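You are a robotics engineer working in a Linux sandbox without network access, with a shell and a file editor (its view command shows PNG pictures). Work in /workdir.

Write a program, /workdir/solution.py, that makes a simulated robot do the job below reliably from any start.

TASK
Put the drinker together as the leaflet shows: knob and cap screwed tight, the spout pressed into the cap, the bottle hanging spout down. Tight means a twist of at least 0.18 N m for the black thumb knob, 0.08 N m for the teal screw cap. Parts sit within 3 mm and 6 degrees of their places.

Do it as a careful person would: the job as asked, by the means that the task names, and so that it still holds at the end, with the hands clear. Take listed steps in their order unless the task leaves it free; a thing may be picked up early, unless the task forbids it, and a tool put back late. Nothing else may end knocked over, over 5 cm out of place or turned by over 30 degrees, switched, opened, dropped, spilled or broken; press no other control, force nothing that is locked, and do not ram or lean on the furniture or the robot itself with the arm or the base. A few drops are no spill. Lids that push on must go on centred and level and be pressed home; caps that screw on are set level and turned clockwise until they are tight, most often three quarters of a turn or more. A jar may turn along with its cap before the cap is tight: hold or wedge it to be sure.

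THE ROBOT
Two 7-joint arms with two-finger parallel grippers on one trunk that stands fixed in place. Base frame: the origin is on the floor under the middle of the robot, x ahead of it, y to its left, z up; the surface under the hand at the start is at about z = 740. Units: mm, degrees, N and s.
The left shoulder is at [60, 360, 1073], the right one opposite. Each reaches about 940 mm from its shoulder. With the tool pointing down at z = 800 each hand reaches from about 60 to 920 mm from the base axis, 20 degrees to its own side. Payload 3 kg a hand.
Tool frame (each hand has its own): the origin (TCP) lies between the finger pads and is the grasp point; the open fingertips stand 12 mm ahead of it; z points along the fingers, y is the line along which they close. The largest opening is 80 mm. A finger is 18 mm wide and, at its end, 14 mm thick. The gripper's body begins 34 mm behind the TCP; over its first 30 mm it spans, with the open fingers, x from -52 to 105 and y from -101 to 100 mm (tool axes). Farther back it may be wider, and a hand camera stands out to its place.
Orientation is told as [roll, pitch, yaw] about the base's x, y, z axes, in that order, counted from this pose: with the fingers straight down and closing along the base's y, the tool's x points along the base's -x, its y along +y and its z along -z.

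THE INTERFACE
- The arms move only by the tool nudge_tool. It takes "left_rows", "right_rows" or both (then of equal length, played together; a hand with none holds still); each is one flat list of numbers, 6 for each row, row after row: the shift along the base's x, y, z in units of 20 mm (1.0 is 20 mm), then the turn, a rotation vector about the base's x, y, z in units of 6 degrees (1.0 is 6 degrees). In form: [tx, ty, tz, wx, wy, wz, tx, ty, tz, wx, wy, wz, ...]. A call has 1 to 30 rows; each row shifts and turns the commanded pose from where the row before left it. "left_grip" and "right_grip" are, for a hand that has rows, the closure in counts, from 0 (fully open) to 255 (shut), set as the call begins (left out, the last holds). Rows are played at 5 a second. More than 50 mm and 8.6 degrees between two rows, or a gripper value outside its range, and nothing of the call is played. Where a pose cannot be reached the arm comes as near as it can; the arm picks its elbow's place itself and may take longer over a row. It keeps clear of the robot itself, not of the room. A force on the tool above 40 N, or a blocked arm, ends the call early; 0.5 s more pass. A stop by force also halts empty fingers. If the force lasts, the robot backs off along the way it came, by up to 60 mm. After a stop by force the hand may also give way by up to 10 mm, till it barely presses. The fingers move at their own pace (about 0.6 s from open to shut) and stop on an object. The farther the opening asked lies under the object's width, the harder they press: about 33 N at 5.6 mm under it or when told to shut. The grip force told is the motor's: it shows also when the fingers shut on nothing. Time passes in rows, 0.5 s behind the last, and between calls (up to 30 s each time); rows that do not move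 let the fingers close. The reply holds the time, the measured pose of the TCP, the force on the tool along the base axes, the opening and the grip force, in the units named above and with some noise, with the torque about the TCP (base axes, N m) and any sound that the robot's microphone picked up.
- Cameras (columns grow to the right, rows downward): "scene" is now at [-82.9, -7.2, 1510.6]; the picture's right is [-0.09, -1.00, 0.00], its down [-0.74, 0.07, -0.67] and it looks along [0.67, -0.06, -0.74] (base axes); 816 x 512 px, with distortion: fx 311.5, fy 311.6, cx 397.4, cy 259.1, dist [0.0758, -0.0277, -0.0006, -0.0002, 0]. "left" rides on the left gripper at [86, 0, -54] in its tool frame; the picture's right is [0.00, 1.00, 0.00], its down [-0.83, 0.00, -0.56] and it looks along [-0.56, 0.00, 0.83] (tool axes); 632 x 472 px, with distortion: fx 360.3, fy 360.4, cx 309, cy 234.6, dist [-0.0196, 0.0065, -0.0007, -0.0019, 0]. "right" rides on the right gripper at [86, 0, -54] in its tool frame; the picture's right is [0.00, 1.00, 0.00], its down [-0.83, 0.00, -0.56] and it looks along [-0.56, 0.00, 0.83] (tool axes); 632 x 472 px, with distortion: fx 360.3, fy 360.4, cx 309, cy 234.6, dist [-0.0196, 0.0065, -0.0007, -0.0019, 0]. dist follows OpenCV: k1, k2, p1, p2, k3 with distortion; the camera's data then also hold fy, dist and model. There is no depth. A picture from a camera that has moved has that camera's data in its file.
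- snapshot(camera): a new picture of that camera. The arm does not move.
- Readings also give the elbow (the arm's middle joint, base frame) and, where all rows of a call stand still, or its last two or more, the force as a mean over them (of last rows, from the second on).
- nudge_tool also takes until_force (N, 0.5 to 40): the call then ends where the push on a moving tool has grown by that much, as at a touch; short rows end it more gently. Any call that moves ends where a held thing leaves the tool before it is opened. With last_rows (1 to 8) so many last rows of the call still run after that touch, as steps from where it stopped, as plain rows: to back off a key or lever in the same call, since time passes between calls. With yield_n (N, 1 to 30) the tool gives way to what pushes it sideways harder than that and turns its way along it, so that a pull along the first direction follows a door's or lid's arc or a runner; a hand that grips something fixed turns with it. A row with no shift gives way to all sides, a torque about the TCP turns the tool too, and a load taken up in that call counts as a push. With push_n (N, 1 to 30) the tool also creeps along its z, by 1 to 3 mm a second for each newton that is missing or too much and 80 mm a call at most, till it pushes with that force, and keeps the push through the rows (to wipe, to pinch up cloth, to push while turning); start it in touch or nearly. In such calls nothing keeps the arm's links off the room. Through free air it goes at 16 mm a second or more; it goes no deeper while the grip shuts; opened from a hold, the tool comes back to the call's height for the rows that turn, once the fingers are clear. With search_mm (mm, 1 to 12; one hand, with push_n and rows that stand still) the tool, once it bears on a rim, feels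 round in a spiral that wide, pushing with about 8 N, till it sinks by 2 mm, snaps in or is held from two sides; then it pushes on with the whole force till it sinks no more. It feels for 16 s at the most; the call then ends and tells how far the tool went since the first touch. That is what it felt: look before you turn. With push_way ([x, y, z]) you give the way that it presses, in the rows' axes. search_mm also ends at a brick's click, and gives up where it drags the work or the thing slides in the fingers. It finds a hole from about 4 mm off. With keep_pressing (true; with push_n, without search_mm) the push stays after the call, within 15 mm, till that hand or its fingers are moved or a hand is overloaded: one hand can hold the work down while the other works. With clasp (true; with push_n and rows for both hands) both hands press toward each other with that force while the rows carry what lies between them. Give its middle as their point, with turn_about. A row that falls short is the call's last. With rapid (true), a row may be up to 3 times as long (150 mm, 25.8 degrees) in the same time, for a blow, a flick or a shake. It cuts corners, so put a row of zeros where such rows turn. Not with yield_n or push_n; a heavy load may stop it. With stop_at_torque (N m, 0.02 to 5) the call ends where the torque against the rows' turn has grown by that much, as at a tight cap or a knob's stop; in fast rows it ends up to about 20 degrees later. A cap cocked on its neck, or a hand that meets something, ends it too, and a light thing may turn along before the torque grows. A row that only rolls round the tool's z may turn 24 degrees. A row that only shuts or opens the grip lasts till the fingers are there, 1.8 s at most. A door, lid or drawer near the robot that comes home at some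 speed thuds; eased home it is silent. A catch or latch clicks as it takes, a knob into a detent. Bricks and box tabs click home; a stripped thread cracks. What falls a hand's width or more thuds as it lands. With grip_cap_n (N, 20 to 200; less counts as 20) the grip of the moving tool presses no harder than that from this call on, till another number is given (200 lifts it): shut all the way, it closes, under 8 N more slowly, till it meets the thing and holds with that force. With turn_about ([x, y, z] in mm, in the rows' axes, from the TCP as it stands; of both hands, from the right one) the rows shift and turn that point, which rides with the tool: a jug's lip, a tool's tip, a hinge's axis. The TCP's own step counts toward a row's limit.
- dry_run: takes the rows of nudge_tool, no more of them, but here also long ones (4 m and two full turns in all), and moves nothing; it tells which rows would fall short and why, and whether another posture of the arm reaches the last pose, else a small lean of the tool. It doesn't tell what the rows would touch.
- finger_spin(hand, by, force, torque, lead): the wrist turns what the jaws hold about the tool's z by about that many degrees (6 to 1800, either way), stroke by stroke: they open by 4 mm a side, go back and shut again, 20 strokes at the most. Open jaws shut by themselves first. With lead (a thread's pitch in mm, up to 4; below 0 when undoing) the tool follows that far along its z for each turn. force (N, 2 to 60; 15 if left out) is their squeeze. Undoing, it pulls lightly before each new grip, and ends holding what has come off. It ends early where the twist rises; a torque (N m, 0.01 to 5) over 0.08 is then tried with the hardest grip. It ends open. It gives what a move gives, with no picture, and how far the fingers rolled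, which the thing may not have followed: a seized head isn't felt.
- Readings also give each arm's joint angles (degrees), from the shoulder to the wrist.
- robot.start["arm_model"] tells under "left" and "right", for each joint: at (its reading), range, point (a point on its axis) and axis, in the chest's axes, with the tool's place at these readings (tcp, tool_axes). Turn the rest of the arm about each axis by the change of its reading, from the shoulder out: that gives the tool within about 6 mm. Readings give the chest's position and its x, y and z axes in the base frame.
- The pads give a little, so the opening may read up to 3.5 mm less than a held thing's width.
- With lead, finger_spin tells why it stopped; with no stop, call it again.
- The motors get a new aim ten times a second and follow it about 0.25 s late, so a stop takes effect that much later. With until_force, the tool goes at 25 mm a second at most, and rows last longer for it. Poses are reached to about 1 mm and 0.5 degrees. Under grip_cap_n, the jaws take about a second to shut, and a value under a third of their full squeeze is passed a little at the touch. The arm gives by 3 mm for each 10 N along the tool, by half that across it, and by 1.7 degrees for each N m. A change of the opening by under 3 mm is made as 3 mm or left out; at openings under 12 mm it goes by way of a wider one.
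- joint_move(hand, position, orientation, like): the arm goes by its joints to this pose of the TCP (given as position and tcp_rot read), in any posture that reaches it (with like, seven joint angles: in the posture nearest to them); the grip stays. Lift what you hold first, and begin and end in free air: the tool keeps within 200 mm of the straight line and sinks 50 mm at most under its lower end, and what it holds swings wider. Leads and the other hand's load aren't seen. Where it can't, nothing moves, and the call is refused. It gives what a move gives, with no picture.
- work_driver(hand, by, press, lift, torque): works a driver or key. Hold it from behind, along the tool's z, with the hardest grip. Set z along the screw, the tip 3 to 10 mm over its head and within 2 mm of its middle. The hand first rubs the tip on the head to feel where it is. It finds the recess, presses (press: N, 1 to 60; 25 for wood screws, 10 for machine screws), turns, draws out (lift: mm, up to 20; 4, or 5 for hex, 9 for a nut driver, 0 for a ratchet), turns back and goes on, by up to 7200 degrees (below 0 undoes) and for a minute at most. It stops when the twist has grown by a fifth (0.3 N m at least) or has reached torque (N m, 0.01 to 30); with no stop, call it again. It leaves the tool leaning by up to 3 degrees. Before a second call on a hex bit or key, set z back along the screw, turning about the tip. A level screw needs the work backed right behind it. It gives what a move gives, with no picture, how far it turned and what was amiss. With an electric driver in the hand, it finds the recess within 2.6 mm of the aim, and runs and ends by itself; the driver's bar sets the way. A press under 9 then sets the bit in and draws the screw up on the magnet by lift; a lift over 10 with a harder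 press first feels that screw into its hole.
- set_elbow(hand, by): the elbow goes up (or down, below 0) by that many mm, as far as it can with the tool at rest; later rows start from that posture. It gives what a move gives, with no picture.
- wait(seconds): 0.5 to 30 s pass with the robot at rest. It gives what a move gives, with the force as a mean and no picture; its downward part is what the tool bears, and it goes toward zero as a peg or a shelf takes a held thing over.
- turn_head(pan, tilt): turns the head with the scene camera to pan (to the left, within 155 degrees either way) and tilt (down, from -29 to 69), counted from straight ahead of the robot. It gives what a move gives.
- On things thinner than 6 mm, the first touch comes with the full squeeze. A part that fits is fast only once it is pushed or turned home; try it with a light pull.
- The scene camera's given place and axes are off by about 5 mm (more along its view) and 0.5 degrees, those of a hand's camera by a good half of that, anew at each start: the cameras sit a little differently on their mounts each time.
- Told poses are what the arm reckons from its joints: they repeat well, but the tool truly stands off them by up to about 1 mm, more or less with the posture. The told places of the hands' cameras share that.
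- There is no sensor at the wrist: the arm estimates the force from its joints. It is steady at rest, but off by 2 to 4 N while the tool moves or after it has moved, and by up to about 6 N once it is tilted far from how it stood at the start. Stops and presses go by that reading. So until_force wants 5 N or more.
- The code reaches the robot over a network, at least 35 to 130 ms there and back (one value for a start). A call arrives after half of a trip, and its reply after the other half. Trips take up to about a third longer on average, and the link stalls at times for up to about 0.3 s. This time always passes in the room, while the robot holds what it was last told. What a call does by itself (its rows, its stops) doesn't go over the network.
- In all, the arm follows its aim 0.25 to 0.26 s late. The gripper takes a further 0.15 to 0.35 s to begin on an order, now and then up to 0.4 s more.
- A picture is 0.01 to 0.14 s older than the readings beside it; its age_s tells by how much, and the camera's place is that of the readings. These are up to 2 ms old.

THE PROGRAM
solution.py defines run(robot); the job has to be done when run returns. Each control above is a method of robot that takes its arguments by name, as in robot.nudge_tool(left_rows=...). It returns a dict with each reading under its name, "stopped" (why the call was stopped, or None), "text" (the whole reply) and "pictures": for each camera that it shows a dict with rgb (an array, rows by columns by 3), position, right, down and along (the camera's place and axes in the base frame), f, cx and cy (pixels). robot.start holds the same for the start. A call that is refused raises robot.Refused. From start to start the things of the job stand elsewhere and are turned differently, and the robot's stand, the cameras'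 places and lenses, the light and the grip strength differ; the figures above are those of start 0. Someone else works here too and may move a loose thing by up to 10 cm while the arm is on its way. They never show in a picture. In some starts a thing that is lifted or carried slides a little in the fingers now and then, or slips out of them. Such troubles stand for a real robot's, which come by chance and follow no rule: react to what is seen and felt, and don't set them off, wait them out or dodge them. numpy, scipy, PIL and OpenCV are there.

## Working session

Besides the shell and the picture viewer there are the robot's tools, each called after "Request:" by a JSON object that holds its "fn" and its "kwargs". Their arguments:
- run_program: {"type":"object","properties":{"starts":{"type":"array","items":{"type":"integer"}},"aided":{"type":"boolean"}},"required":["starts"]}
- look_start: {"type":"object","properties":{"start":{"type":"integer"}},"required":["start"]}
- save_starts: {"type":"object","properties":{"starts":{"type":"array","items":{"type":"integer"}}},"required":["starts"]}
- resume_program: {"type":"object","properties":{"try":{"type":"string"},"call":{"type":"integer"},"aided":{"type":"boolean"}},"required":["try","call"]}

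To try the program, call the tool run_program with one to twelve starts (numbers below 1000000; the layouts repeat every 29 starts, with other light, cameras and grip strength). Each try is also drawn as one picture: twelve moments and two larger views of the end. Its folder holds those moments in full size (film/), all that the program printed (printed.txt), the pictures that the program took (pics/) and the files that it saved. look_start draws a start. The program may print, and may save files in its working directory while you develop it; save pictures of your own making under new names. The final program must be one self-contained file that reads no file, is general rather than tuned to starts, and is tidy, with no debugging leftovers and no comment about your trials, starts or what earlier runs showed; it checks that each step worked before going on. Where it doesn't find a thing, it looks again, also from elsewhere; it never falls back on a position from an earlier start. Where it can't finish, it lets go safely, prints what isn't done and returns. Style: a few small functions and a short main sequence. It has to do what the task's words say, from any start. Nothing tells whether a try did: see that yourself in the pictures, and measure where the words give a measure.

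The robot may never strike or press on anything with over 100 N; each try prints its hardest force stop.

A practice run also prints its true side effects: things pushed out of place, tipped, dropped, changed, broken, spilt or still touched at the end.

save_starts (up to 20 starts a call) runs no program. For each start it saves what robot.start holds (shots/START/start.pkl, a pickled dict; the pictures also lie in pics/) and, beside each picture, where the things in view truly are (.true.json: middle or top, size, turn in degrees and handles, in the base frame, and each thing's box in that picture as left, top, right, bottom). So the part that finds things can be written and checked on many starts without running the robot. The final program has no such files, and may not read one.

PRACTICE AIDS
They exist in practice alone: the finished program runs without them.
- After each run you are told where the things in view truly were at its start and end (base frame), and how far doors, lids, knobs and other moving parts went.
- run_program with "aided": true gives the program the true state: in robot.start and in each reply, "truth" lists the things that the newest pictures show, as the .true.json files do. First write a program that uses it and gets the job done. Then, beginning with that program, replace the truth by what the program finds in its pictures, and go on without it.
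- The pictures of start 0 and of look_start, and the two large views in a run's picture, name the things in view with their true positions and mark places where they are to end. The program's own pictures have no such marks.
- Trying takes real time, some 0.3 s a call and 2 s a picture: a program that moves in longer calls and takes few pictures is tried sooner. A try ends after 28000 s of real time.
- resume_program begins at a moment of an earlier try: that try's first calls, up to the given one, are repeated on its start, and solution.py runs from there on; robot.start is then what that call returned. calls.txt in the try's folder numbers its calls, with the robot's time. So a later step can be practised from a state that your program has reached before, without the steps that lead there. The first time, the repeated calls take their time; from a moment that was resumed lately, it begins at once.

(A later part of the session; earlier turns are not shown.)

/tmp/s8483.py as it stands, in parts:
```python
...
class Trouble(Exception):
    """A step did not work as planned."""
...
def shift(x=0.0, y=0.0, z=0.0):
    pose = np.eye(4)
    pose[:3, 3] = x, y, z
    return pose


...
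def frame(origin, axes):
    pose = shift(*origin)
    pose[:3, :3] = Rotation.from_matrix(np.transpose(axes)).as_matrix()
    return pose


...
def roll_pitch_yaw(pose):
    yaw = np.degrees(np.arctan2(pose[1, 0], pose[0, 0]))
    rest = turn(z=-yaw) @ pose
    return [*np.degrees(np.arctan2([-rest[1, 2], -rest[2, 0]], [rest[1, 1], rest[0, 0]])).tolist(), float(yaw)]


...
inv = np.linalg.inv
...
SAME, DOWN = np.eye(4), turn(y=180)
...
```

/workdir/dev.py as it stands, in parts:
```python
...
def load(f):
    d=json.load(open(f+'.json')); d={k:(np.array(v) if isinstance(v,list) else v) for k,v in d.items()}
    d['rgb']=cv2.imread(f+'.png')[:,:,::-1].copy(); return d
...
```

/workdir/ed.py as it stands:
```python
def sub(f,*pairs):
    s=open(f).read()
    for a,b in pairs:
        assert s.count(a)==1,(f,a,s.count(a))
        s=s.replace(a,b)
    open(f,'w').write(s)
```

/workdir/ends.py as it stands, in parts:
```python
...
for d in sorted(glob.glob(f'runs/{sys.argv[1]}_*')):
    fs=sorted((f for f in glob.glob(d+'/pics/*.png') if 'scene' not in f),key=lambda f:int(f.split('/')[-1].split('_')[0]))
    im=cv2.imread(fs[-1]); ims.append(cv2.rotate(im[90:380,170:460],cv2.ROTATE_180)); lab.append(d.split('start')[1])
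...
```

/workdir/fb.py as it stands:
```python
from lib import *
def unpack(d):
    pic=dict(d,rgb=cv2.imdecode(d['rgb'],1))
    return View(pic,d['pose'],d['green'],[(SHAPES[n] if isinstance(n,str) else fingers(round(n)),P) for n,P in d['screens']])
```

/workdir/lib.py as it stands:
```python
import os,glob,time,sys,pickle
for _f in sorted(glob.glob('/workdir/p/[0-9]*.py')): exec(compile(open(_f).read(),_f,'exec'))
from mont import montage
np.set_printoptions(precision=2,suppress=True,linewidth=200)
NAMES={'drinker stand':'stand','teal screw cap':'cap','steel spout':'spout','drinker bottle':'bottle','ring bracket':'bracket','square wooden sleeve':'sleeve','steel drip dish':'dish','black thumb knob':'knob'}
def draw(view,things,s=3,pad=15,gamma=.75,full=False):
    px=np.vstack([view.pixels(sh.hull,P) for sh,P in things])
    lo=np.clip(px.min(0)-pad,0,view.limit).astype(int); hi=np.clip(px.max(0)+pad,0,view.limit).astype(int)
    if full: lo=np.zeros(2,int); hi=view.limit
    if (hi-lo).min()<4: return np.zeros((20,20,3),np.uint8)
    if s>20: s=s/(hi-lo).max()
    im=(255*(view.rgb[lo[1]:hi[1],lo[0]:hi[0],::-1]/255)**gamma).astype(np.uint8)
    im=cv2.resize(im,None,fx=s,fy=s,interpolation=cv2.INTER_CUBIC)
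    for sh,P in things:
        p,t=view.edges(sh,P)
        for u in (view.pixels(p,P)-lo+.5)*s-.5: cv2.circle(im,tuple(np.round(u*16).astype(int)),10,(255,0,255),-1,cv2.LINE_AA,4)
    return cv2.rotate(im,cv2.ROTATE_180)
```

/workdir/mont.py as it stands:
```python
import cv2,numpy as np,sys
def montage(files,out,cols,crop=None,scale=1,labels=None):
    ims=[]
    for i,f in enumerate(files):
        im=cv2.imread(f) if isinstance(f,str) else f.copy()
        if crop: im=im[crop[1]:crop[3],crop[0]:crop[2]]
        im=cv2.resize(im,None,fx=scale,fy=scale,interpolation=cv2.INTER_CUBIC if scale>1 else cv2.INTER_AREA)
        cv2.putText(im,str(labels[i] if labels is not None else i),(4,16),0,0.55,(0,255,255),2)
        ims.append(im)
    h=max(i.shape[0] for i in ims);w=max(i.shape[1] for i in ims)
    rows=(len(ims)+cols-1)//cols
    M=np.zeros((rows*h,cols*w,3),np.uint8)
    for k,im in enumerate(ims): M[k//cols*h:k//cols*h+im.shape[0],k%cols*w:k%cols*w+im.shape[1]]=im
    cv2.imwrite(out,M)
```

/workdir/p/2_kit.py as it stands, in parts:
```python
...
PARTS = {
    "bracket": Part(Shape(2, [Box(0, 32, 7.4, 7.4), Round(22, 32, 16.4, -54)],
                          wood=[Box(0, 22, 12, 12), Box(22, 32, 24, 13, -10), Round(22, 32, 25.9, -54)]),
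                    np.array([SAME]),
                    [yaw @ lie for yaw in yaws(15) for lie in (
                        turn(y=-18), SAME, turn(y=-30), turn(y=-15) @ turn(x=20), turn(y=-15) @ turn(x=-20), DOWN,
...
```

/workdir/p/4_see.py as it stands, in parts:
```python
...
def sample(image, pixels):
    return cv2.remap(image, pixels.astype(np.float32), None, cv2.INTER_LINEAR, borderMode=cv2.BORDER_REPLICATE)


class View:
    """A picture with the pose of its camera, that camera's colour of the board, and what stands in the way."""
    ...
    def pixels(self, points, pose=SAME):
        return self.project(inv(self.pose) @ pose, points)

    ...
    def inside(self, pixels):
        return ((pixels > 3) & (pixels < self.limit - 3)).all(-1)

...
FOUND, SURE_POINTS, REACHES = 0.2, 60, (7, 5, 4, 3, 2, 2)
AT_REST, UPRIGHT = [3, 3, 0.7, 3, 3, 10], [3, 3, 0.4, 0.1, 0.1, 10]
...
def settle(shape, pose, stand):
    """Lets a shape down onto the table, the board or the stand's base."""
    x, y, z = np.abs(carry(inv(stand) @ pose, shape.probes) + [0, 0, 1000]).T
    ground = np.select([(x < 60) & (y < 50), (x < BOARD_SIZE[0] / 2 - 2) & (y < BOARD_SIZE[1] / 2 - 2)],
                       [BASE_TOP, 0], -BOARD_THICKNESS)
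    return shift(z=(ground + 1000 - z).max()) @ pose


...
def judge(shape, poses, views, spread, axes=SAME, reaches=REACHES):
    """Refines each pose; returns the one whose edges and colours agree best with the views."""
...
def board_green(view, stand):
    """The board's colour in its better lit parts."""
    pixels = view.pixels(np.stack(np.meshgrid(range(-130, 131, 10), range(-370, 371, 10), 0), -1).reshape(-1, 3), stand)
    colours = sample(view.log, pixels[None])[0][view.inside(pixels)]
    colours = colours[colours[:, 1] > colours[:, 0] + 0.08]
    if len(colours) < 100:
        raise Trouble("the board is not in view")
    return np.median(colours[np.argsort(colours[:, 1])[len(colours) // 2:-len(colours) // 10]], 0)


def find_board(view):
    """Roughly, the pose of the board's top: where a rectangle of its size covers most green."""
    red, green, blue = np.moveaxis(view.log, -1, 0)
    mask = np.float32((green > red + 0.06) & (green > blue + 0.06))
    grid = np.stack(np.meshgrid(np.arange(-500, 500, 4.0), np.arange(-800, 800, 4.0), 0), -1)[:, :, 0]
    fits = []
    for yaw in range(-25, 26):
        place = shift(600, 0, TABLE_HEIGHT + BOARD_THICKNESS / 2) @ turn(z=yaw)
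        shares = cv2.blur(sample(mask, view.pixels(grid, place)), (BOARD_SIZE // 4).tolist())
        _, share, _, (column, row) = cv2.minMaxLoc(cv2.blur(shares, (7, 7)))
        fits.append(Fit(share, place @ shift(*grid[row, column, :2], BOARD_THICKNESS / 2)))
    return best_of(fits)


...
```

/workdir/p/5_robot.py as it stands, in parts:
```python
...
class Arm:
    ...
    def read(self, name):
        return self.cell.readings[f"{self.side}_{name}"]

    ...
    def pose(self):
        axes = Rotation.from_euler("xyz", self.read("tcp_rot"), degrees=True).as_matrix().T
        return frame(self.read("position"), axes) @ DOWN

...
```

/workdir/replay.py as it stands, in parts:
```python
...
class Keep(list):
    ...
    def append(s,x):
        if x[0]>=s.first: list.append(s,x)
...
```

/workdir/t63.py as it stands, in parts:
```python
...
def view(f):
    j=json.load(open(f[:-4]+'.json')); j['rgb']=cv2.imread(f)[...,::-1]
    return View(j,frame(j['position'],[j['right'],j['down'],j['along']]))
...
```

```bash
cd /workdir; : > exp_run.py; nproc; ls shots | wc -l; ls shots/511 shots/511/pics; cat shots/511/pics/000_scene.true.json | head -c 1500; cat > t70.py <<'E'
exec(open("/workdir/lib.py").read())
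import json
rows=[]
for d in sorted(glob.glob('shots/*'),key=lambda d:int(d.split('/')[1])):
    st=pickle.load(open(d+'/start.pkl','rb')); pic=st['pictures']['scene']
    tr=json.load(open(d+'/pics/000_scene.true.json'))
    tr=tr if isinstance(tr,list) else tr.get('things',tr)
    s=[t for t in tr if 'stand' in t['name']]
    if not s: print(d,'no stand'); continue
    v=View(pic,frame(pic['position'],[pic[n] for n in('right','down','along')]))
    c=np.array(s[0]['centre']); S=shift(c[0],c[1],757)
    g=np.stack(np.meshgrid(range(-130,131,10),range(-370,371,10),0),-1).reshape(-1,3)
    col=sample(v.log,v.pixels(g,S)[None])[0]
    t=np.stack(np.meshgrid(range(-130,131,10),np.r_[-500:-410:10,410:500:10],-17),-1).reshape(-1,3)
    tab=sample(v.log,v.pixels(t,S)[None])[0]
    f=lambda c:np.median(c[:,1:2]-c[:,::2],0)
    fit=find_board(v)
    print(d.split('/')[1],'board g-r,g-b',f(col),'table',f(tab),'pic',f(v.log.reshape(-1,3)),'share %.2f'%fit.score,(fit.pose[:2,3]-c[:2]).round())
E
python3 t70.py
```

```text
2
109
shots/511:
pics
start.pkl

shots/511/pics:
000_left.json
000_left.png
000_left.true.json
000_right.json
000_right.png
000_right.true.json
000_scene.json
000_scene.png
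000_scene.true.json
{"time_s": 0.0, "things": [{"name": "steel drip dish", "centre": [571.0, 176.0, 764.0], "size": [39.0, 39.0, 14.0], "yaw": -108.0, "tilt": 0, "foot_top_z": [757.0, 771.0], "box": [371, 254, 384, 265]}, {"name": "square wooden sleeve", "centre": [434.0, -29.0, 785.0], "size": [24.0, 24.0, 56.0], "yaw": -95.0, "tilt": 0, "foot_top_z": [757.0, 813.0], "box": [437, 290, 449, 311]}, {"name": "ring bracket", "centre": [658.0, 353.0, 766.0], "size": [52.0, 94.0, 32.0], "yaw": -97.0, "tilt": 18, "foot_top_z": [736.0, 795.0], "box": [319, 219, 340, 246]}, {"name": "drinker bottle", "centre": [577.0, -128.0, 807.0], "size": [42.0, 42.0, 100.0], "yaw": -86.0, "tilt": 0, "foot_top_z": [757.0, 857.0], "box": [471, 245, 491, 277]}, {"name": "black thumb knob", "centre": [577.0, 349.0, 765.0], "size": [26.0, 26.0, 17.0], "yaw": 2.0, "tilt": 0, "foot_top_z": [757.0, 774.0], "box": [319, 247, 328, 256]}, {"name": "teal screw cap", "centre": [705.0, -125.0, 769.0], "size": [30.0, 30.0, 24.0], "yaw": 90.0, "tilt": 0, "foot_top_z": [757.0, 781.0], "box": [473, 234, 482, 245]}, {"name": "steel spout", "centre": [704.0, 80.0, 765.0], "size": [17.0, 17.0, 42.0], "yaw": 11.0, "tilt": 90, "foot_top_z": [757.0, 774.0], "box": [412, 228, 416, 239]}, {"name": "drinker stand", "centre": [573.0, 60.0, 814.0], "size": [104.0, 124.0, 114.0], "yaw": -90.0, "tilt": 0, "foot_top_z": [757.0, 871.0], "box": [396, 228, 435, 283]}, {"name": "drinker kit board", "centre": [573.0, 60.0, 759.0], "size": [780.0, 300.00 board g-r,g-b [0.18 0.23] table [-0.2   0.43] pic [-0.09  0.16] share 0.78 [ 6. -8.]
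1 board g-r,g-b [0.28 0.19] table [-0.14  0.39] pic [-0.01  0.13] share 0.82 [0. 9.]
2 board g-r,g-b [0.15 0.25] table [-0.26  0.45] pic [-0.15  0.2 ] share 0.76 [ 15. -10.]
3 board g-r,g-b [0.23 0.24] table [-0.22  0.44] pic [-0.09  0.16] share 0.80 [11.  6.]
4 board g-r,g-b [0.22 0.2 ] table [-0.2  0.4] pic [-0.08  0.17] share 0.81 [ 3. -4.]
5 board g-r,g-b [0.28 0.1 ] table [-0.14  0.29] pic [-0.03  0.05] share 0.78 [ 3. 14.]
6 board g-r,g-b [0.22 0.23] table [-0.17  0.44] pic [-0.04  0.15] share 0.82 [3. 6.]
7 board g-r,g-b [0.24 0.22] table [-0.17  0.43] pic [-0.05  0.19] share 0.82 [1. 5.]
8 board g-r,g-b [0.09 0.31] table [-0.31  0.5 ] pic [-0.2   0.23] share 0.72 [-5. -6.]
9 board g-r,g-b [0.19 0.27] table [-0.24  0.49] pic [-0.13  0.24] share 0.79 [5. 0.]
10 board g-r,g-b [0.2 0.2] table [-0.22  0.4 ] pic [-0.11  0.15] share 0.81 [17. -9.]
11 board g-r,g-b [0.21 0.27] table [-0.22  0.47] pic [-0.09  0.21] share 0.80 [-7.  0.]
12 board g-r,g-b [0.27 0.13] table [-0.17  0.34] pic [-0.06  0.1 ] share 0.80 [ 9. 14.]
13 board g-r,g-b [0.16 0.26] table [-0.25  0.47] pic [-0.15  0.22] share 0.80 [-6. -4.]
shots/14 no stand
15 board g-r,g-b [0.23 0.19] table [-0.19  0.41] pic [-0.08  0.17] share 0.81 [ 9. 16.]
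16 board g-r,g-b [0.2  0.25] table [-0.2   0.43] pic [-0.08  0.16] share 0.78 [-7. -6.]
17 board g-r,g-b [0.16 0.23] table [-0.18  0.41] pic [-0.14  0.24] share 0.76 [ 7. 10.]
18 board g-r,g-b [0.27 0.14] table [-0.14  0.35] pic [-0.03  0.13] share 0.82 [7. 0.]
19 board g-r,g-b [0.24 0.23] table [-0.19  0.43] pic [-0.05  0.13] share 0.79 [-4.  5.]
20 board g-r,g-b [0.23 0.21] table [-0.19  0.41] pic [-0.08  0.18] share 0.79 [17. -2.]
21 board g-r,g-b [0.21 0.21] table [-0.17  0.4 ] pic [-0.09  0.2 ] share 0.81 [-3.  2.]
22 board g-r,g-b [0.26 0.14] table [-0.18  0.35] pic [-0.06  0.12] share 0.82 [7. 6.]
23 board g-r,g-b [0.21 0.14] table [-0.18  0.34] pic [-0.07  0.11] share 0.82 [  9. -10.]
24 board g-r,g-b [0.22 0.21] table [-0.19  0.41] pic [-0.07  0.17] share 0.81 [19.  8.]
25 board g-r,g-b [0.24 0.17] table [-0.2   0.39] pic [-0.05  0.12] share 0.84 [23. -4.]
26 board g-r,g-b [0.24 0.16] table [-0.18  0.36] pic [-0.07  0.13] share 0.81 [-2. -4.]
27 board g-r,g-b [0.2 0.3] table [-0.2   0.51] pic [-0.1   0.25] share 0.81 [7. 0.]
28 board g-r,g-b [0.18 0.26] table [-0.19  0.45] pic [-0.09  0.22] share 0.81 [ 9. -6.]
511 board g-r,g-b [0.05 0.26] table [-0.37  0.47] pic [-0.26  0.21] share 0.35 [6. 4.]
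600 board g-r,g-b [0.17 0.23] table [-0.19  0.41] pic [-0.11  0.18] share 0.79 [ 7. -7.]
601 board g-r,g-b [0.23 0.22] table [-0.16  0.41] pic [-0.05  0.19] share 0.82 [13.  2.]
602 board g-r,g-b [0.2  0.23] table [-0.23  0.45] pic [-0.08  0.14] share 0.79 [ 3. -2.]
603 board g-r,g-b [0.19 0.27] table [-0.22  0.48] pic [-0.08  0.18] share 0.80 [-3. -2.]
604 board g-r,g-b [0.26 0.18] table [-0.15  0.37] pic [-0.03  0.13] share 0.82 [2. 0.]
605 board g-r,g-b [0.21 0.21] table [-0.21  0.42] pic [-0.08  0.18] share 0.82 [ 3. -2.]
606 board g-r,g-b [0.33 0.16] table [-0.12  0.36] pic [0.01 0.1 ] share 0.83 [6. 0.]
607 board g-r,g-b [0.14 0.25] table [-0.26  0.46] pic [-0.16  0.23] share 0.77 [-1. 16.]
608 board g-r,g-b [0.23 0.15] table [-0.18  0.36] pic [-0.04  0.07] share 0.81 [4. 7.]
609 board g-r,g-b [0.14 0.27] table [-0.23  0.46] pic [-0.15  0.24] share 0.76 [-8.  7.]
610 board g-r,g-b [0.2  0.29] table [-0.24  0.49] pic [-0.11  0.23] share 0.79 [-3. 12.]
611 board g-r,g-b [0.2  0.29] table [-0.21  0.49] pic [-0.09  0.25] share 0.81 [-1.  6.]
612 board g-r,g-b [0.23 0.15] table [-0.19  0.36] pic [-0.08  0.13] share 0.81 [ -5. -10.]
613 board g-r,g-b [0.29 0.17] table [-0.14  0.37] pic [-0.01  0.13] share 0.82 [-1. -4.]
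614 board g-r,g-b [0.23 0.16] table [-0.15  0.35] pic [-0.06  0.1 ] share 0.78 [-1.  9.]
615 board g-r,g-b [0.19 0.27] table [-0.2   0.46] pic [-0.08  0.17] share 0.82 [3. 2.]
616 board g-r,g-b [0.22 0.19] table [-0.19  0.4 ] pic [-0.06  0.16] share 0.81 [-3. 18.]
617 board g-r,g-b [0.07 0.3 ] table [-0.31  0.49] pic [-0.22  0.26] share 0.57 [9. 2.]
618 board g-r,g-b [0.2  0.23] table [-0.2   0.44] pic [-0.11  0.23] share 0.82 [26.  7.]
620 board g-r,g-b [0.21 0.24] table [-0.19  0.44] pic [-0.1   0.21] share 0.82 [21. -8.]
621 board g-r,g-b [0.21 0.24] table [-0.21  0.46] pic [-0.08  0.18] share 0.79 [-7.  6.]
622 board g-r,g-b [0.25 0.2 ] table [-0.15  0.38] pic [-0.06  0.18] share 0.86 [ 1. -8.]
623 board g-r,g-b [0.22 0.19] table [-0.16  0.39] pic [-0.08  0.19] share 0.82 [ 17. -10.]
624 board g-r,g-b [0.23 0.21] table [-0.15  0.38] pic [-0.07  0.16] share 0.81 [ 1. -4.]
625 board g-r,g-b [0.17 0.21] table [-0.22  0.41] pic [-0.1   0.18] share 0.78 [1. 2.]
626 board g-r,g-b [0.23 0.22] table [-0.21  0.44] pic [-0.08  0.16] share 0.79 [  3. -10.]
627 board g-r,g-b [0.18 0.25] table [-0.24  0.45] pic [-0.14  0.21] share 0.78 [ 3. -8.]
628 board g-r,g-b [0.19 0.23] table [-0.2   0.42] pic [-0.08  0.15] share 0.80 [-3.  4.]
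629 board g-r,g-b [0.23 0.12] table [-0.19  0.33] pic [-0.07  0.09] share 0.79 [17.  5.]
630 board g-r,g-b [0.26 0.15] table [-0.17  0.36] pic [-0.03  0.08] share 0.81 [1. 6.]
631 board g-r,g-b [0.21 0.22] table [-0.19  0.42] pic [-0.07  0.19] share 0.81 [-1. 10.]
632 board g-r,g-b [0.22 0.2 ] table [-0.2   0.41] pic [-0.09  0.17] share 0.83 [ 9. -2.]
633 board g-r,g-b [0.15 0.29] table [-0.22  0.49] pic [-0.11  0.24] share 0.78 [-6. -3.]
634 board g-r,g-b [0.2  0.21] table [-0.22  0.42] pic [-0.08  0.19] share 0.83 [ 3. -2.]
635 board g-r,g-b [0.19 0.17] table [-0.2   0.37] pic [-0.11  0.13] share 0.80 [-2. -4.]
636 board g-r,g-b [0.19 0.27] table [-0.22  0.47] pic [-0.12  0.22] share 0.78 [7. 4.]
637 board g-r,g-b [0.2  0.22] table [-0.19  0.41] pic [-0.06  0.14] share 0.82 [9. 6.]
638 board g-r,g-b [0.25 0.23] table [-0.16  0.42] pic [-0.05  0.16] share 0.81 [-1. 12.]
639 board g-r,g-b [0.23 0.2 ] table [-0.2   0.41] pic [-0.08  0.18] share 0.81 [  1. -12.]
640 board g-r,g-b [0.2  0.18] table [-0.21  0.38] pic [-0.08  0.11] share 0.80 [-5. 11.]
641 board g-r,g-b [0.25 0.19] table [-0.13  0.38] pic [-0.04  0.15] share 0.82 [-1. -2.]
642 board g-r,g-b [0.21 0.2 ] table [-0.19  0.4 ] pic [-0.07  0.11] share 0.80 [ 4. -4.]
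643 board g-r,g-b [0.19 0.21] table [-0.11  0.36] pic [-0.08  0.19] share 0.79 [19.  4.]
644 board g-r,g-b [0.24 0.21] table [-0.18  0.42] pic [-0.04  0.17] share 0.84 [ 7. -6.]
645 board g-r,g-b [0.26 0.16] table [-0.19  0.37] pic [-0.05  0.09] share 0.81 [13. -9.]
646 board g-r,g-b [0.25 0.19] table [-0.17  0.39] pic [-0.05  0.16] share 0.81 [4. 6.]
shots/647 no stand
648 board g-r,g-b [0.3  0.14] table [-0.15  0.34] pic [-0.01  0.1 ] share 0.82 [-7.  2.]
649 board g-r,g-b [0.24 0.13] table [-0.2   0.34] pic [-0.07  0.06] share 0.80 [-7.  0.]
650 board g-r,g-b [0.24 0.14] table [-0.16  0.33] pic [-0.07  0.13] share 0.81 [-3.  2.]
651 board g-r,g-b [0.22 0.19] table [-0.19  0.39] pic [-0.08  0.14] share 0.85 [16.  7.]
652 board g-r,g-b [0.19 0.22] table [-0.19  0.41] pic [-0.11  0.21] share 0.79 [ 5. 10.]
653 board g-r,g-b [0.24 0.21] table [-0.19  0.42] pic [-0.08  0.17] share 0.82 [18. -9.]
654 board g-r,g-b [0.21 0.23] table [-0.19  0.43] pic [-0.07  0.17] share 0.80 [5. 6.]
655 board g-r,g-b [0.27 0.1 ] table [-0.1   0.29] pic [-0.03  0.09] share 0.79 [-5. -5.]
656 board g-r,g-b [0.19 0.28] table [-0.23  0.47] pic [-0.12  0.23] share 0.78 [ 3. -4.]
657 board g-r,g-b [0.21 0.2 ] table [-0.2  0.4] pic [-0.07  0.12] share 0.81 [1. 0.]
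658 board g-r,g-b [0.27 0.18] table [-0.16  0.37] pic [-0.05  0.14] share 0.82 [23.  9.]
659 board g-r,g-b [0.27 0.13] table [-0.14  0.33] pic [-0.05  0.11] share 0.82 [-15.  -6.]
660 board g-r,g-b [0.22 0.22] table [-0.19  0.44] pic [-0.04  0.14] share 0.82 [-13.  -7.]
661 board g-r,g-b [0.23 0.19] table [-0.19  0.39] pic [-0.08  0.13] share 0.82 [13. -6.]
662 board g-r,g-b [0.17 0.2 ] table [-0.24  0.4 ] pic [-0.12  0.13] share 0.77 [3. 0.]
663 board g-r,g-b [0.22 0.2 ] table [-0.2   0.42] pic [-0.07  0.16] share 0.83 [11.  4.]
664 board g-r,g-b [0.2  0.25] table [-0.19  0.45] pic [-0.09  0.24] share 0.81 [-10.   9.]
665 board g-r,g-b [0.23 0.2 ] table [-0.17  0.4 ] pic [-0.06  0.13] share 0.79 [3. 8.]
666 board g-r,g-b [0.21 0.23] table [-0.19  0.42] pic [-0.07  0.15] share 0.81 [1. 6.]
667 board g-r,g-b [0.28 0.09] table [-0.16  0.3 ] pic [-0.03  0.04] share 0.79 [2. 4.]
668 board g-r,g-b [0.17 0.27] table [-0.25  0.47] pic [-0.12  0.17] share 0.78 [12. -3.]
669 board g-r,g-b [0.17 0.22] table [-0.24  0.43] pic [-0.12  0.18] share 0.79 [11.  2.]
670 board g-r,g-b [0.18 0.23] table [-0.21  0.42] pic [-0.12  0.16] share 0.79 [-1. -6.]
671 board g-r,g-b [0.16 0.26] table [-0.24  0.45] pic [-0.12  0.21] share 0.80 [15.  4.]
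672 board g-r,g-b [0.23 0.22] table [-0.19  0.42] pic [-0.09  0.18] share 0.78 [ 11. -10.]
673 board g-r,g-b [0.21 0.23] table [-0.21  0.44] pic [-0.07  0.15] share 0.82 [-9.  6.]
674 board g-r,g-b [0.17 0.2 ] table [-0.2   0.41] pic [-0.11  0.18] share 0.79 [-3. -2.]
675 board g-r,g-b [0.2  0.21] table [-0.22  0.42] pic [-0.12  0.18] share 0.79 [-7. -2.]
676 board g-r,g-b [0.15 0.29] table [-0.24  0.5 ] pic [-0.15  0.25] share 0.77 [-2.  8.]
677 board g-r,g-b [0.25 0.15] table [-0.18  0.37] pic [-0.03  0.08] share 0.82 [9. 3.]
678 board g-r,g-b [0.23 0.2 ] table [-0.18  0.38] pic [-0.08  0.12] share 0.82 [  9. -12.]
679 board g-r,g-b [0.21 0.19] table [-0.17  0.39] pic [-0.07  0.13] share 0.79 [-11.   2.]
```

```bash
cd /workdir; cp -r p p_v3; python3 - <<'E'
from ed import sub
sub('p/4_see.py',
('''    red, green, blue = np.moveaxis(view.log, -1, 0)
    mask = np.float32((green > red + 0.06) & (green > blue + 0.06))
''','''    greenness = view.log[..., 1] - view.log[..., 0]
    mask = np.float32(greenness > np.median(greenness) + 0.15)
'''),
('''    colours = colours[colours[:, 1] > colours[:, 0] + 0.08]
    if len(colours) < 100:
        raise Trouble("the board is not in view")
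''','''    if len(colours) < 300:
        raise Trouble("the board is not in view")
    greenness = colours[:, 1] - colours[:, 0]
    colours = colours[greenness > np.percentile(greenness, 75) - 0.15]
'''))
E
cat > t71.py <<'E'
exec(open("/workdir/lib.py").read())
import json
out=[]
for d in sorted(glob.glob('shots/*'),key=lambda d:int(d.split('/')[1])):
    st=pickle.load(open(d+'/start.pkl','rb')); pic=st['pictures']['scene']
    tr=json.load(open(d+'/pics/000_scene.true.json'))['things']
    s=[t for t in tr if 'board' in t['name']]
    if not s: continue
    v=View(pic,frame(pic['position'],[pic[n] for n in('right','down','along')]))
    c=np.array(s[0]['centre']); fit=find_board(v)
    out.append((int(d.split('/')[1]),fit.score,*(fit.pose[:2,3]-c[:2]),roll_pitch_yaw(fit.pose)[2]))
o=np.array(out); print(o[np.argsort(o[:,1])[:8]]); print(o.min(0),o.max(0),o.std(0))
E
python3 t71.py; ls runs/036_start511/pics | head -30; cat runs/036_start511/pics/001_scene.json
```

```text
[[ 16.     0.79  -7.    -6.     0.  ]
 [655.     0.79  -5.08  -4.81   1.  ]
 [602.     0.79   7.    -2.     0.  ]
 [ 17.     0.79   6.64  11.39   1.  ]
 [614.     0.79  -1.    10.     0.  ]
 [662.     0.8    3.     0.     0.  ]
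 [679.     0.8  -11.     2.     0.  ]
 [  0.     0.8    6.17  -7.64  -1.  ]]
[  0.     0.79 -13.06 -12.    -2.  ] [679.     0.85  23.09  18.     1.  ] [276.27   0.01   8.     6.84   0.58]
000_left.json
000_left.png
000_right.json
000_right.png
000_scene.json
000_scene.png
002_scene.json
002_scene.png
004_scene.json
004_scene.png
006_scene.json
006_scene.png
008_scene.json
008_scene.png
010_scene.json
010_scene.png
012_scene.json
012_scene.png
015_scene.json
015_scene.png
017_scene.json
017_scene.png
019_scene.json
019_scene.png
021_scene.json
021_scene.png
023_scene.json
023_scene.png
025_scene.json
025_scene.pngcat: runs/036_start511/pics/001_scene.json: No such file or directory
```

```bash
cd /workdir; cat > t72.py <<'E'
exec(open("/workdir/lib.py").read())
import json
from PIL import Image
def load(f):
    j=json.load(open(f.replace('.png','.json'))); j['rgb']=np.array(Image.open(f).convert('RGB'))
    return View(j,frame(j['position'],[j[n] for n in('right','down','along')]))
for f in sorted(glob.glob('runs/036_start511/pics/0[01]*scene.png'))[:8]:
    fit=find_board(load(f)); print(f,fit.score,fit.pose[:2,3],roll_pitch_yaw(fit.pose)[2])
def old(view,stand):
    pixels = view.pixels(np.stack(np.meshgrid(range(-130, 131, 10), range(-370, 371, 10), 0), -1).reshape(-1, 3), stand)
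    colours = sample(view.log, pixels[None])[0][view.inside(pixels)]; n=len(colours)
    colours = colours[colours[:, 1] > colours[:, 0] + 0.08]
    return n,np.median(colours[np.argsort(colours[:, 1])[len(colours) // 2:-len(colours) // 10]], 0)
D=[]
for d in sorted(glob.glob('runs/03[0-6]_*')):
    fs=sorted(glob.glob(d+'/pics/*.png')); sc=[f for f in fs if 'scene' in f]
    if len(sc)<2 or '511' in d: continue
    S=find_board(load(sc[1])).pose
    for side in 'left','right':
        f=[f for f in fs if side in f and '000_' not in f][1]
        v=load(f); n,a=old(v,S); b=board_green(v,S); D.append([n,*(b-a),a[1]-a[0],a[1]-a[2]])
D=np.array(D); np.set_printoptions(precision=3); print(len(D),D.min(0),D.max(0),D.mean(0),sep='\n')
E
python3 t72.py
```

```text
runs/036_start511/pics/000_scene.png 0.8128853440284729 [576.  60.] 0.0
runs/036_start511/pics/002_scene.png 0.8182728290557861 [576.  60.] 0.0
runs/036_start511/pics/004_scene.png 0.8169183731079102 [576.  60.] 0.0
runs/036_start511/pics/006_scene.png 0.8272645473480225 [580.  60.] 0.0
runs/036_start511/pics/008_scene.png 0.8207046985626221 [576.  60.] 0.0
runs/036_start511/pics/010_scene.png 0.8259954452514648 [576.  60.] 0.0
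runs/036_start511/pics/012_scene.png 0.8146114945411682 [574.89  63.57] 1.0
runs/036_start511/pics/015_scene.png 0.8149179816246033 [574.89  63.57] 1.0
110
[1559.      -0.001   -0.001   -0.003    0.104    0.068]
[1664.       0.002    0.002    0.002    0.319    0.259]
[1622.055    0.       0.       0.       0.207    0.187]
```

```bash
cd /workdir; cat > t73.py <<'E'
exec(open("/workdir/lib.py").read()); exec(open('fb.py').read().split('\n',1)[1])
K=PARTS['knob']; sh=K.shape; FL=shift(z=16.8)@DOWN
ims=[];lab=[]
for d in sorted(glob.glob('runs/042_start*/knob.pkl')):
    for r in pickle.load(open(d,'rb')):
        vs=[unpack(v) for v in r['views']]; s,P=r['fit']; t=r['truth']
        up=P[2,2]>0; tru=t['tilt']<90
        if r['kind']=='measure':
            res=[]
            for Q in (P,P@FL):
                Q=settle(sh,Q,r['stand']); a=judge(sh,[Q],vs,UPRIGHT); b=judge(sh,[Q],vs,[3,3,.05,.1,.1,10])
                res.append((Q[2,2]>0)==tru and 'TRUE' or 'no  '); res+=['%.2f'%a.score,'%.1f'%(a.pose[2,3]-Q[2,3]),'%.2f'%b.score]
            print(d[14:17],'M',t['tilt'],'%.2f'%s,res)
        else:
            if abs(r['tool'][2,2])<.5: k='h-'
            else: k='H '
            res=[]
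            for Q in (P,P@FL):
                a=judge(sh,[Q],vs,[1,.6,2.5,1,1,.4],r['tool'],(12,9,*REACHES)); 
                res+=['%.2f'%a.score,(inv(r['tool'])@a.pose@shift(z=8.4))[:3,3].round(1) if a.pose is not None else None]
            print(d[14:17],k,t['tilt'],'up' if up else 'dn','%.2f'%s,(inv(r['tool'])@P)[2,2].round(1),res)
            if k=='H ' and len(ims)<24: ims.append(draw(vs[0],[(sh,P)],s=260,pad=25)); lab.append(f"{d[14:17]} {t['tilt']} {'up' if up else 'dn'}")
montage(ims,'v/a.png',6,labels=lab)
E
python3 t73.py
```

```text
543 M 180 0.37 ['no  ', '0.38', '-2.7', '0.25', 'TRUE', '0.46', '-0.1', '0.45']
543 H  180 up 0.32 -1.0 ['0.32', array([3. , 0.2, 6.8]), '0.15', array([-0.7, -0.1,  9.4])]
543 H  180 dn 0.42 1.0 ['0.43', array([0.1, 0. , 6. ]), '0.31', array([3.2, 0.3, 6.2])]
543 h- 90 up 0.60 1.0 ['0.60', array([ 0.1, -0.1,  6. ]), '0.38', array([3.7, 0.1, 5.7])]
543 M 0 0.47 ['TRUE', '0.47', '0.1', '0.46', 'no  ', '0.15', '0.0', '0.15']
543 H  0 up 0.41 -1.0 ['0.41', array([0.1, 0.1, 5.3]), '0.16', array([-0.1,  0.4,  3.7])]
572 M 180 0.37 ['TRUE', '0.48', '0.8', '0.44', 'no  ', '0.44', '-2.5', '0.28']
572 M 180 0.45 ['TRUE', '0.56', '0.2', '0.56', 'no  ', '0.39', '-1.4', '0.34']
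572 H  180 dn 0.45 1.0 ['0.45', array([0.3, 0. , 6.2]), '0.41', array([2.9, 0.1, 7.1])]
572 h- 90 dn 0.53 1.0 ['0.53', array([ 0.2, -0. ,  6.4]), '0.25', array([ 0.2, -0.4,  7.9])]
572 M 0 0.44 ['TRUE', '0.44', '0.1', '0.43', 'no  ', '0.18', '0.2', '0.18']
572 H  0 up 0.43 -1.0 ['0.43', array([0.2, 0.1, 5.9]), '0.17', array([0. , 0.2, 4.2])]
601 M 180 0.38 ['TRUE', '0.48', '-0.4', '0.46', 'no  ', '0.32', '-1.8', '0.26']
601 H  180 dn 0.42 1.0 ['0.42', array([0.4, 0.1, 6.3]), '0.30', array([2.9, 0.2, 6.8])]
601 h- 90 up 0.56 1.0 ['0.56', array([ 0.3, -0. ,  6.4]), '0.36', array([ 3.4, -0. ,  6.4])]
601 M 0 0.52 ['TRUE', '0.52', '0.2', '0.52', 'no  ', '0.24', '0.4', '0.22']
601 H  0 up 0.45 -1.0 ['0.46', array([0.4, 0.1, 6.6]), '0.22', array([1.1, 0.3, 4.4])]
630 M 180 0.44 ['TRUE', '0.55', '0.0', '0.55', 'no  ', '0.42', '-2.3', '0.33']
630 H  180 dn 0.51 1.0 ['0.51', array([-0. , -0. ,  6.2]), '0.32', array([3.3, 0.2, 6.2])]
630 h- 90 up 0.58 1.0 ['0.58', array([-0. , -0.1,  6.3]), '0.38', array([4.1, 0. , 5.6])]
630 M 0 0.56 ['TRUE', '0.56', '0.3', '0.55', 'no  ', '0.25', '0.8', '0.20']
630 H  0 up 0.41 -1.0 ['0.43', array([-0. ,  0.1,  5.8]), '0.17', array([1.2, 0.3, 3.6])]
659 M 180 0.41 ['TRUE', '0.51', '-0.2', '0.51', 'no  ', '0.41', '-3.0', '0.28']
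659 H  180 dn 0.44 1.0 ['0.44', array([0.1, 0.1, 6.6]), '0.37', array([2.9, 0.1, 7.4])]
659 h- 90 up 0.60 1.0 ['0.60', array([ 0. , -0. ,  6.7]), '0.38', array([ 4. , -0. ,  6.1])]
659 M 0 0.54 ['TRUE', '0.54', '0.0', '0.54', 'no  ', '0.15', '0.6', '0.15']
659 H  0 up 0.47 -1.0 ['0.47', array([-0.2, -0.1,  6.1]), '0.16', array([-1.9,  0. ,  5.2])]
688 M 180 0.32 ['no  ', '0.37', '-2.5', '0.26', 'TRUE', '0.41', '0.7', '0.38']
688 M 180 0.38 ['no  ', '0.42', '-2.1', '0.31', 'TRUE', '0.49', '0.8', '0.45']
688 H  180 up 0.26 -1.0 ['0.33', array([ 3.2, -0.1,  6.9]), '0.30', array([0. , 0.1, 6.3])]
688 H  180 dn 0.31 1.0 ['0.31', array([0.1, 0.1, 6.3]), '0.34', array([ 3.2, -0.1,  6.9])]
688 h- 90 dn 0.41 1.0 ['0.41', array([-0. , -0. ,  6.4]), '0.21', array([3.4, 0. , 6.4])]
688 M 0 0.43 ['TRUE', '0.43', '0.1', '0.43', 'no  ', '0.12', '0.0', '0.12']
688 H  0 up 0.40 -1.0 ['0.41', array([-0.,  0.,  6.]), '0.15', array([-1.9,  0.1,  5.2])]
717 M 180 0.34 ['TRUE', '0.43', '0.5', '0.41', 'no  ', '0.36', '-2.5', '0.21']
717 H  180 dn 0.38 1.0 ['0.39', array([0.3, 0. , 6.2]), '0.28', array([3. , 0. , 6.5])]
717 h- 90 up 0.55 1.0 ['0.55', array([0.1, 0.1, 6.4]), '0.36', array([ 3.7, -0.1,  6.1])]
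717 M 0 0.35 ['TRUE', '0.36', '-0.1', '0.35', 'no  ', '0.17', '0.1', '0.17']
717 H  0 up 0.44 -1.0 ['0.44', array([-0.2, -0.1,  5.1]), '0.19', array([-0.3, -0.2,  3.5])]
746 M 180 0.42 ['TRUE', '0.53', '0.4', '0.52', 'no  ', '0.42', '-2.5', '0.34']
746 H  180 dn 0.48 1.0 ['0.49', array([-0.3, -0. ,  6.6]), '0.34', array([3. , 0.2, 6.9])]
746 h- 90 up 0.60 1.0 ['0.61', array([-0.3,  0. ,  6.7]), '0.38', array([4.2, 0. , 5.7])]
746 M 0 0.55 ['TRUE', '0.55', '-0.1', '0.54', 'no  ', '0.26', '0.8', '0.21']
746 H  0 up 0.49 -1.0 ['0.49', array([0.5, 0. , 6.7]), '0.21', array([0.7, 0.2, 4.8])]
775 M 180 0.38 ['TRUE', '0.47', '0.1', '0.47', 'no  ', '0.37', '-2.7', '0.30']
775 H  180 dn 0.39 1.0 ['0.39', array([0.2, 0.1, 5.9]), '0.40', array([3.1, 0.1, 6.6])]
775 h- 90 up 0.57 1.0 ['0.58', array([0.1, 0.1, 6. ]), '0.37', array([3.8, 0. , 5.6])]
775 M 0 0.46 ['TRUE', '0.47', '0.1', '0.46', 'no  ', '0.14', '0.0', '0.14']
775 H  0 up 0.43 -1.0 ['0.45', array([0.6, 0. , 5.5]), '0.18', array([-1.2,  0.7,  4.7])]
```

```bash
cd /workdir; cat runs/036_start543/printed.txt | cut -c1-200 | head -30; grep -n "finger_spin" runs/036_start543/calls.txt | head -5; ls bench fbench | head -40; grep -l "fbench" t*.py
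```

```text
Trouble: the bracket is no longer where it was
Trouble: the knob does not sit well
Trouble: the knob does not come tight
Trouble: the knob was not found
Trouble: the knob was not found
Trouble: the knob was not found
Trouble: the knob was not found
Trouble: the knob was not found
Trouble: the knob was not found
Trouble: the knob was not found
Trouble: the knob was not found
Not done: screw the knob tight, screw the cap tight, press the spout into the cap, hang the bottle
247:247 499.7 s finger_spin
249:249 552.2 s finger_spin
251:251 603.9 s finger_spin
253:253 656.3 s finger_spin
255:255 708.3 s finger_spin
bench:
022_start0.pkl
022_start28.pkl
022_start32.pkl
024_start0.pkl
024_start28.pkl
024_start32.pkl
024_start36.pkl
024_start37.pkl
024_start41.pkl
025_start92.pkl
026_start107.pkl
026_start112.pkl
026_start114.pkl
026_start115.pkl
026_start119.pkl
027_start127.pkl
cell133.pk

fbench:
028_start130.pkl
t50.py
t51.py
```

```bash
cd /workdir; cat t50.py t51.py; grep -l "bench/" t*.py; python3 - <<'E'
import pickle
d=pickle.load(open('bench/026_start107.pkl','rb')); print(type(d),len(d)); print({k:type(v) for k,v in d[0].items()} if isinstance(d,list) and isinstance(d[0],dict) else [type(x) for x in d[0]])
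E
python3 - <<'E'
import glob,cv2
from mont import montage
fs=sorted((f for f in glob.glob('runs/036_start543/pics/*.png') if 'scene' not in f),key=lambda f:int(f.split('/')[-1].split('_')[0]))
fs=[f for f in fs if 195<int(f.split('/')[-1].split('_')[0])<300]
print([f.split('/')[-1] for f in fs])
montage([cv2.rotate(cv2.imread(f)[100:400,160:460],cv2.ROTATE_180) for f in fs[:20]],'v/a.png',5,labels=[f.split('/')[-1] for f in fs[:20]])
E
```

```text
"""t50.py RUN stop: captures views given to find_loose_parts"""
import sys,pickle,os,numpy as np,cv2
from replay import replay
run=sys.argv[1]
s=open(run+'/solution.py').read()
s+='''
_CASES=[]
_fl=find_loose_parts
def _name(shape): return next((n for n,p in SHAPES.items() if p is shape),None)
def _pack(v): return dict(rgb=cv2.imencode('.png',np.uint8(v.rgb))[1],f=v.focal[0],fy=v.focal[1],cx=v.centre[0],cy=v.centre[1],dist=v.dist,pose=v.pose,green=v.green,screens=[(_name(sh) or float(round(2*(sh.solids[0].mid[1]-sh.solids[0].half[1]))),P) for sh,P in v.screens[:2]])
def find_loose_parts(cell,views):
    _CASES.append(dict(call=len(_R.log)-1,views=[_pack(v) for v in views],places=dict(cell.places),truth={k:dict(v) for k,v in _R.truth.items()},loose=list(cell.loose)))
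    if len(_CASES)>=%d: raise _Done
    _fl(cell,views)
'''%int(sys.argv[2])
s+='\nfrom replay import Done as _Done\n'
p='/tmp/s%d.py'%os.getpid(); open(p,'w').write(s); g=replay(run,p)
os.makedirs('fbench',exist_ok=True)
pickle.dump(g['_CASES'],open('fbench/'+os.path.basename(run)+'.pkl','wb')); print(run,len(g['_CASES']))
from fb import *
C=pickle.load(open('fbench/028_start130.pkl','rb'))
v=unpack(C[1]['views'][0]); print(np.exp(v.green)-6)
ims=[v.rgb[...,::-1].astype(np.uint8)]+[cv2.cvtColor(np.uint8(255*v.paints[n]),cv2.COLOR_GRAY2BGR) for n in('steel','wood','blue')]
ims=[cv2.rotate(i,cv2.ROTATE_180) for i in ims]
cv2.imwrite('v/a.png',np.vstack([np.hstack(ims[:2]),np.hstack(ims[2:])]))
r=v.rgb[::-1,::-1]; L=(v.log-v.green)[::-1,::-1]
for p in[(376,263),(376,250),(336,190),(336,178),(328,180),(344,185),(310,210),(310,230),(290,450),(330,465)]:
    l=L[p]; print(p,r[p],l[1].round(2),(l[::2]-l[1]).round(2))
t31.py
t50.py
t51.py
t53.py
t54.py
<class 'list'> 23
{'call': <class 'int'>, 'name': <class 'str'>, 'tool': <class 'numpy.ndarray'>, 'grasp': <class 'numpy.ndarray'>, 'view': <class 'dict'>, 'truth': <class 'dict'>, 'score': <class 'numpy.float64'>, 'pose': <class 'numpy.ndarray'>}
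['198_right.png', '207_right.png', '210_right.png', '215_left.png', '218_right.png', '223_left.png', '229_left.png', '235_left.png', '241_left.png', '247_left.png', '254_left.png', '257_left.png', '263_left.png', '266_right.png', '270_left.png', '273_left.png', '278_left.png']
```

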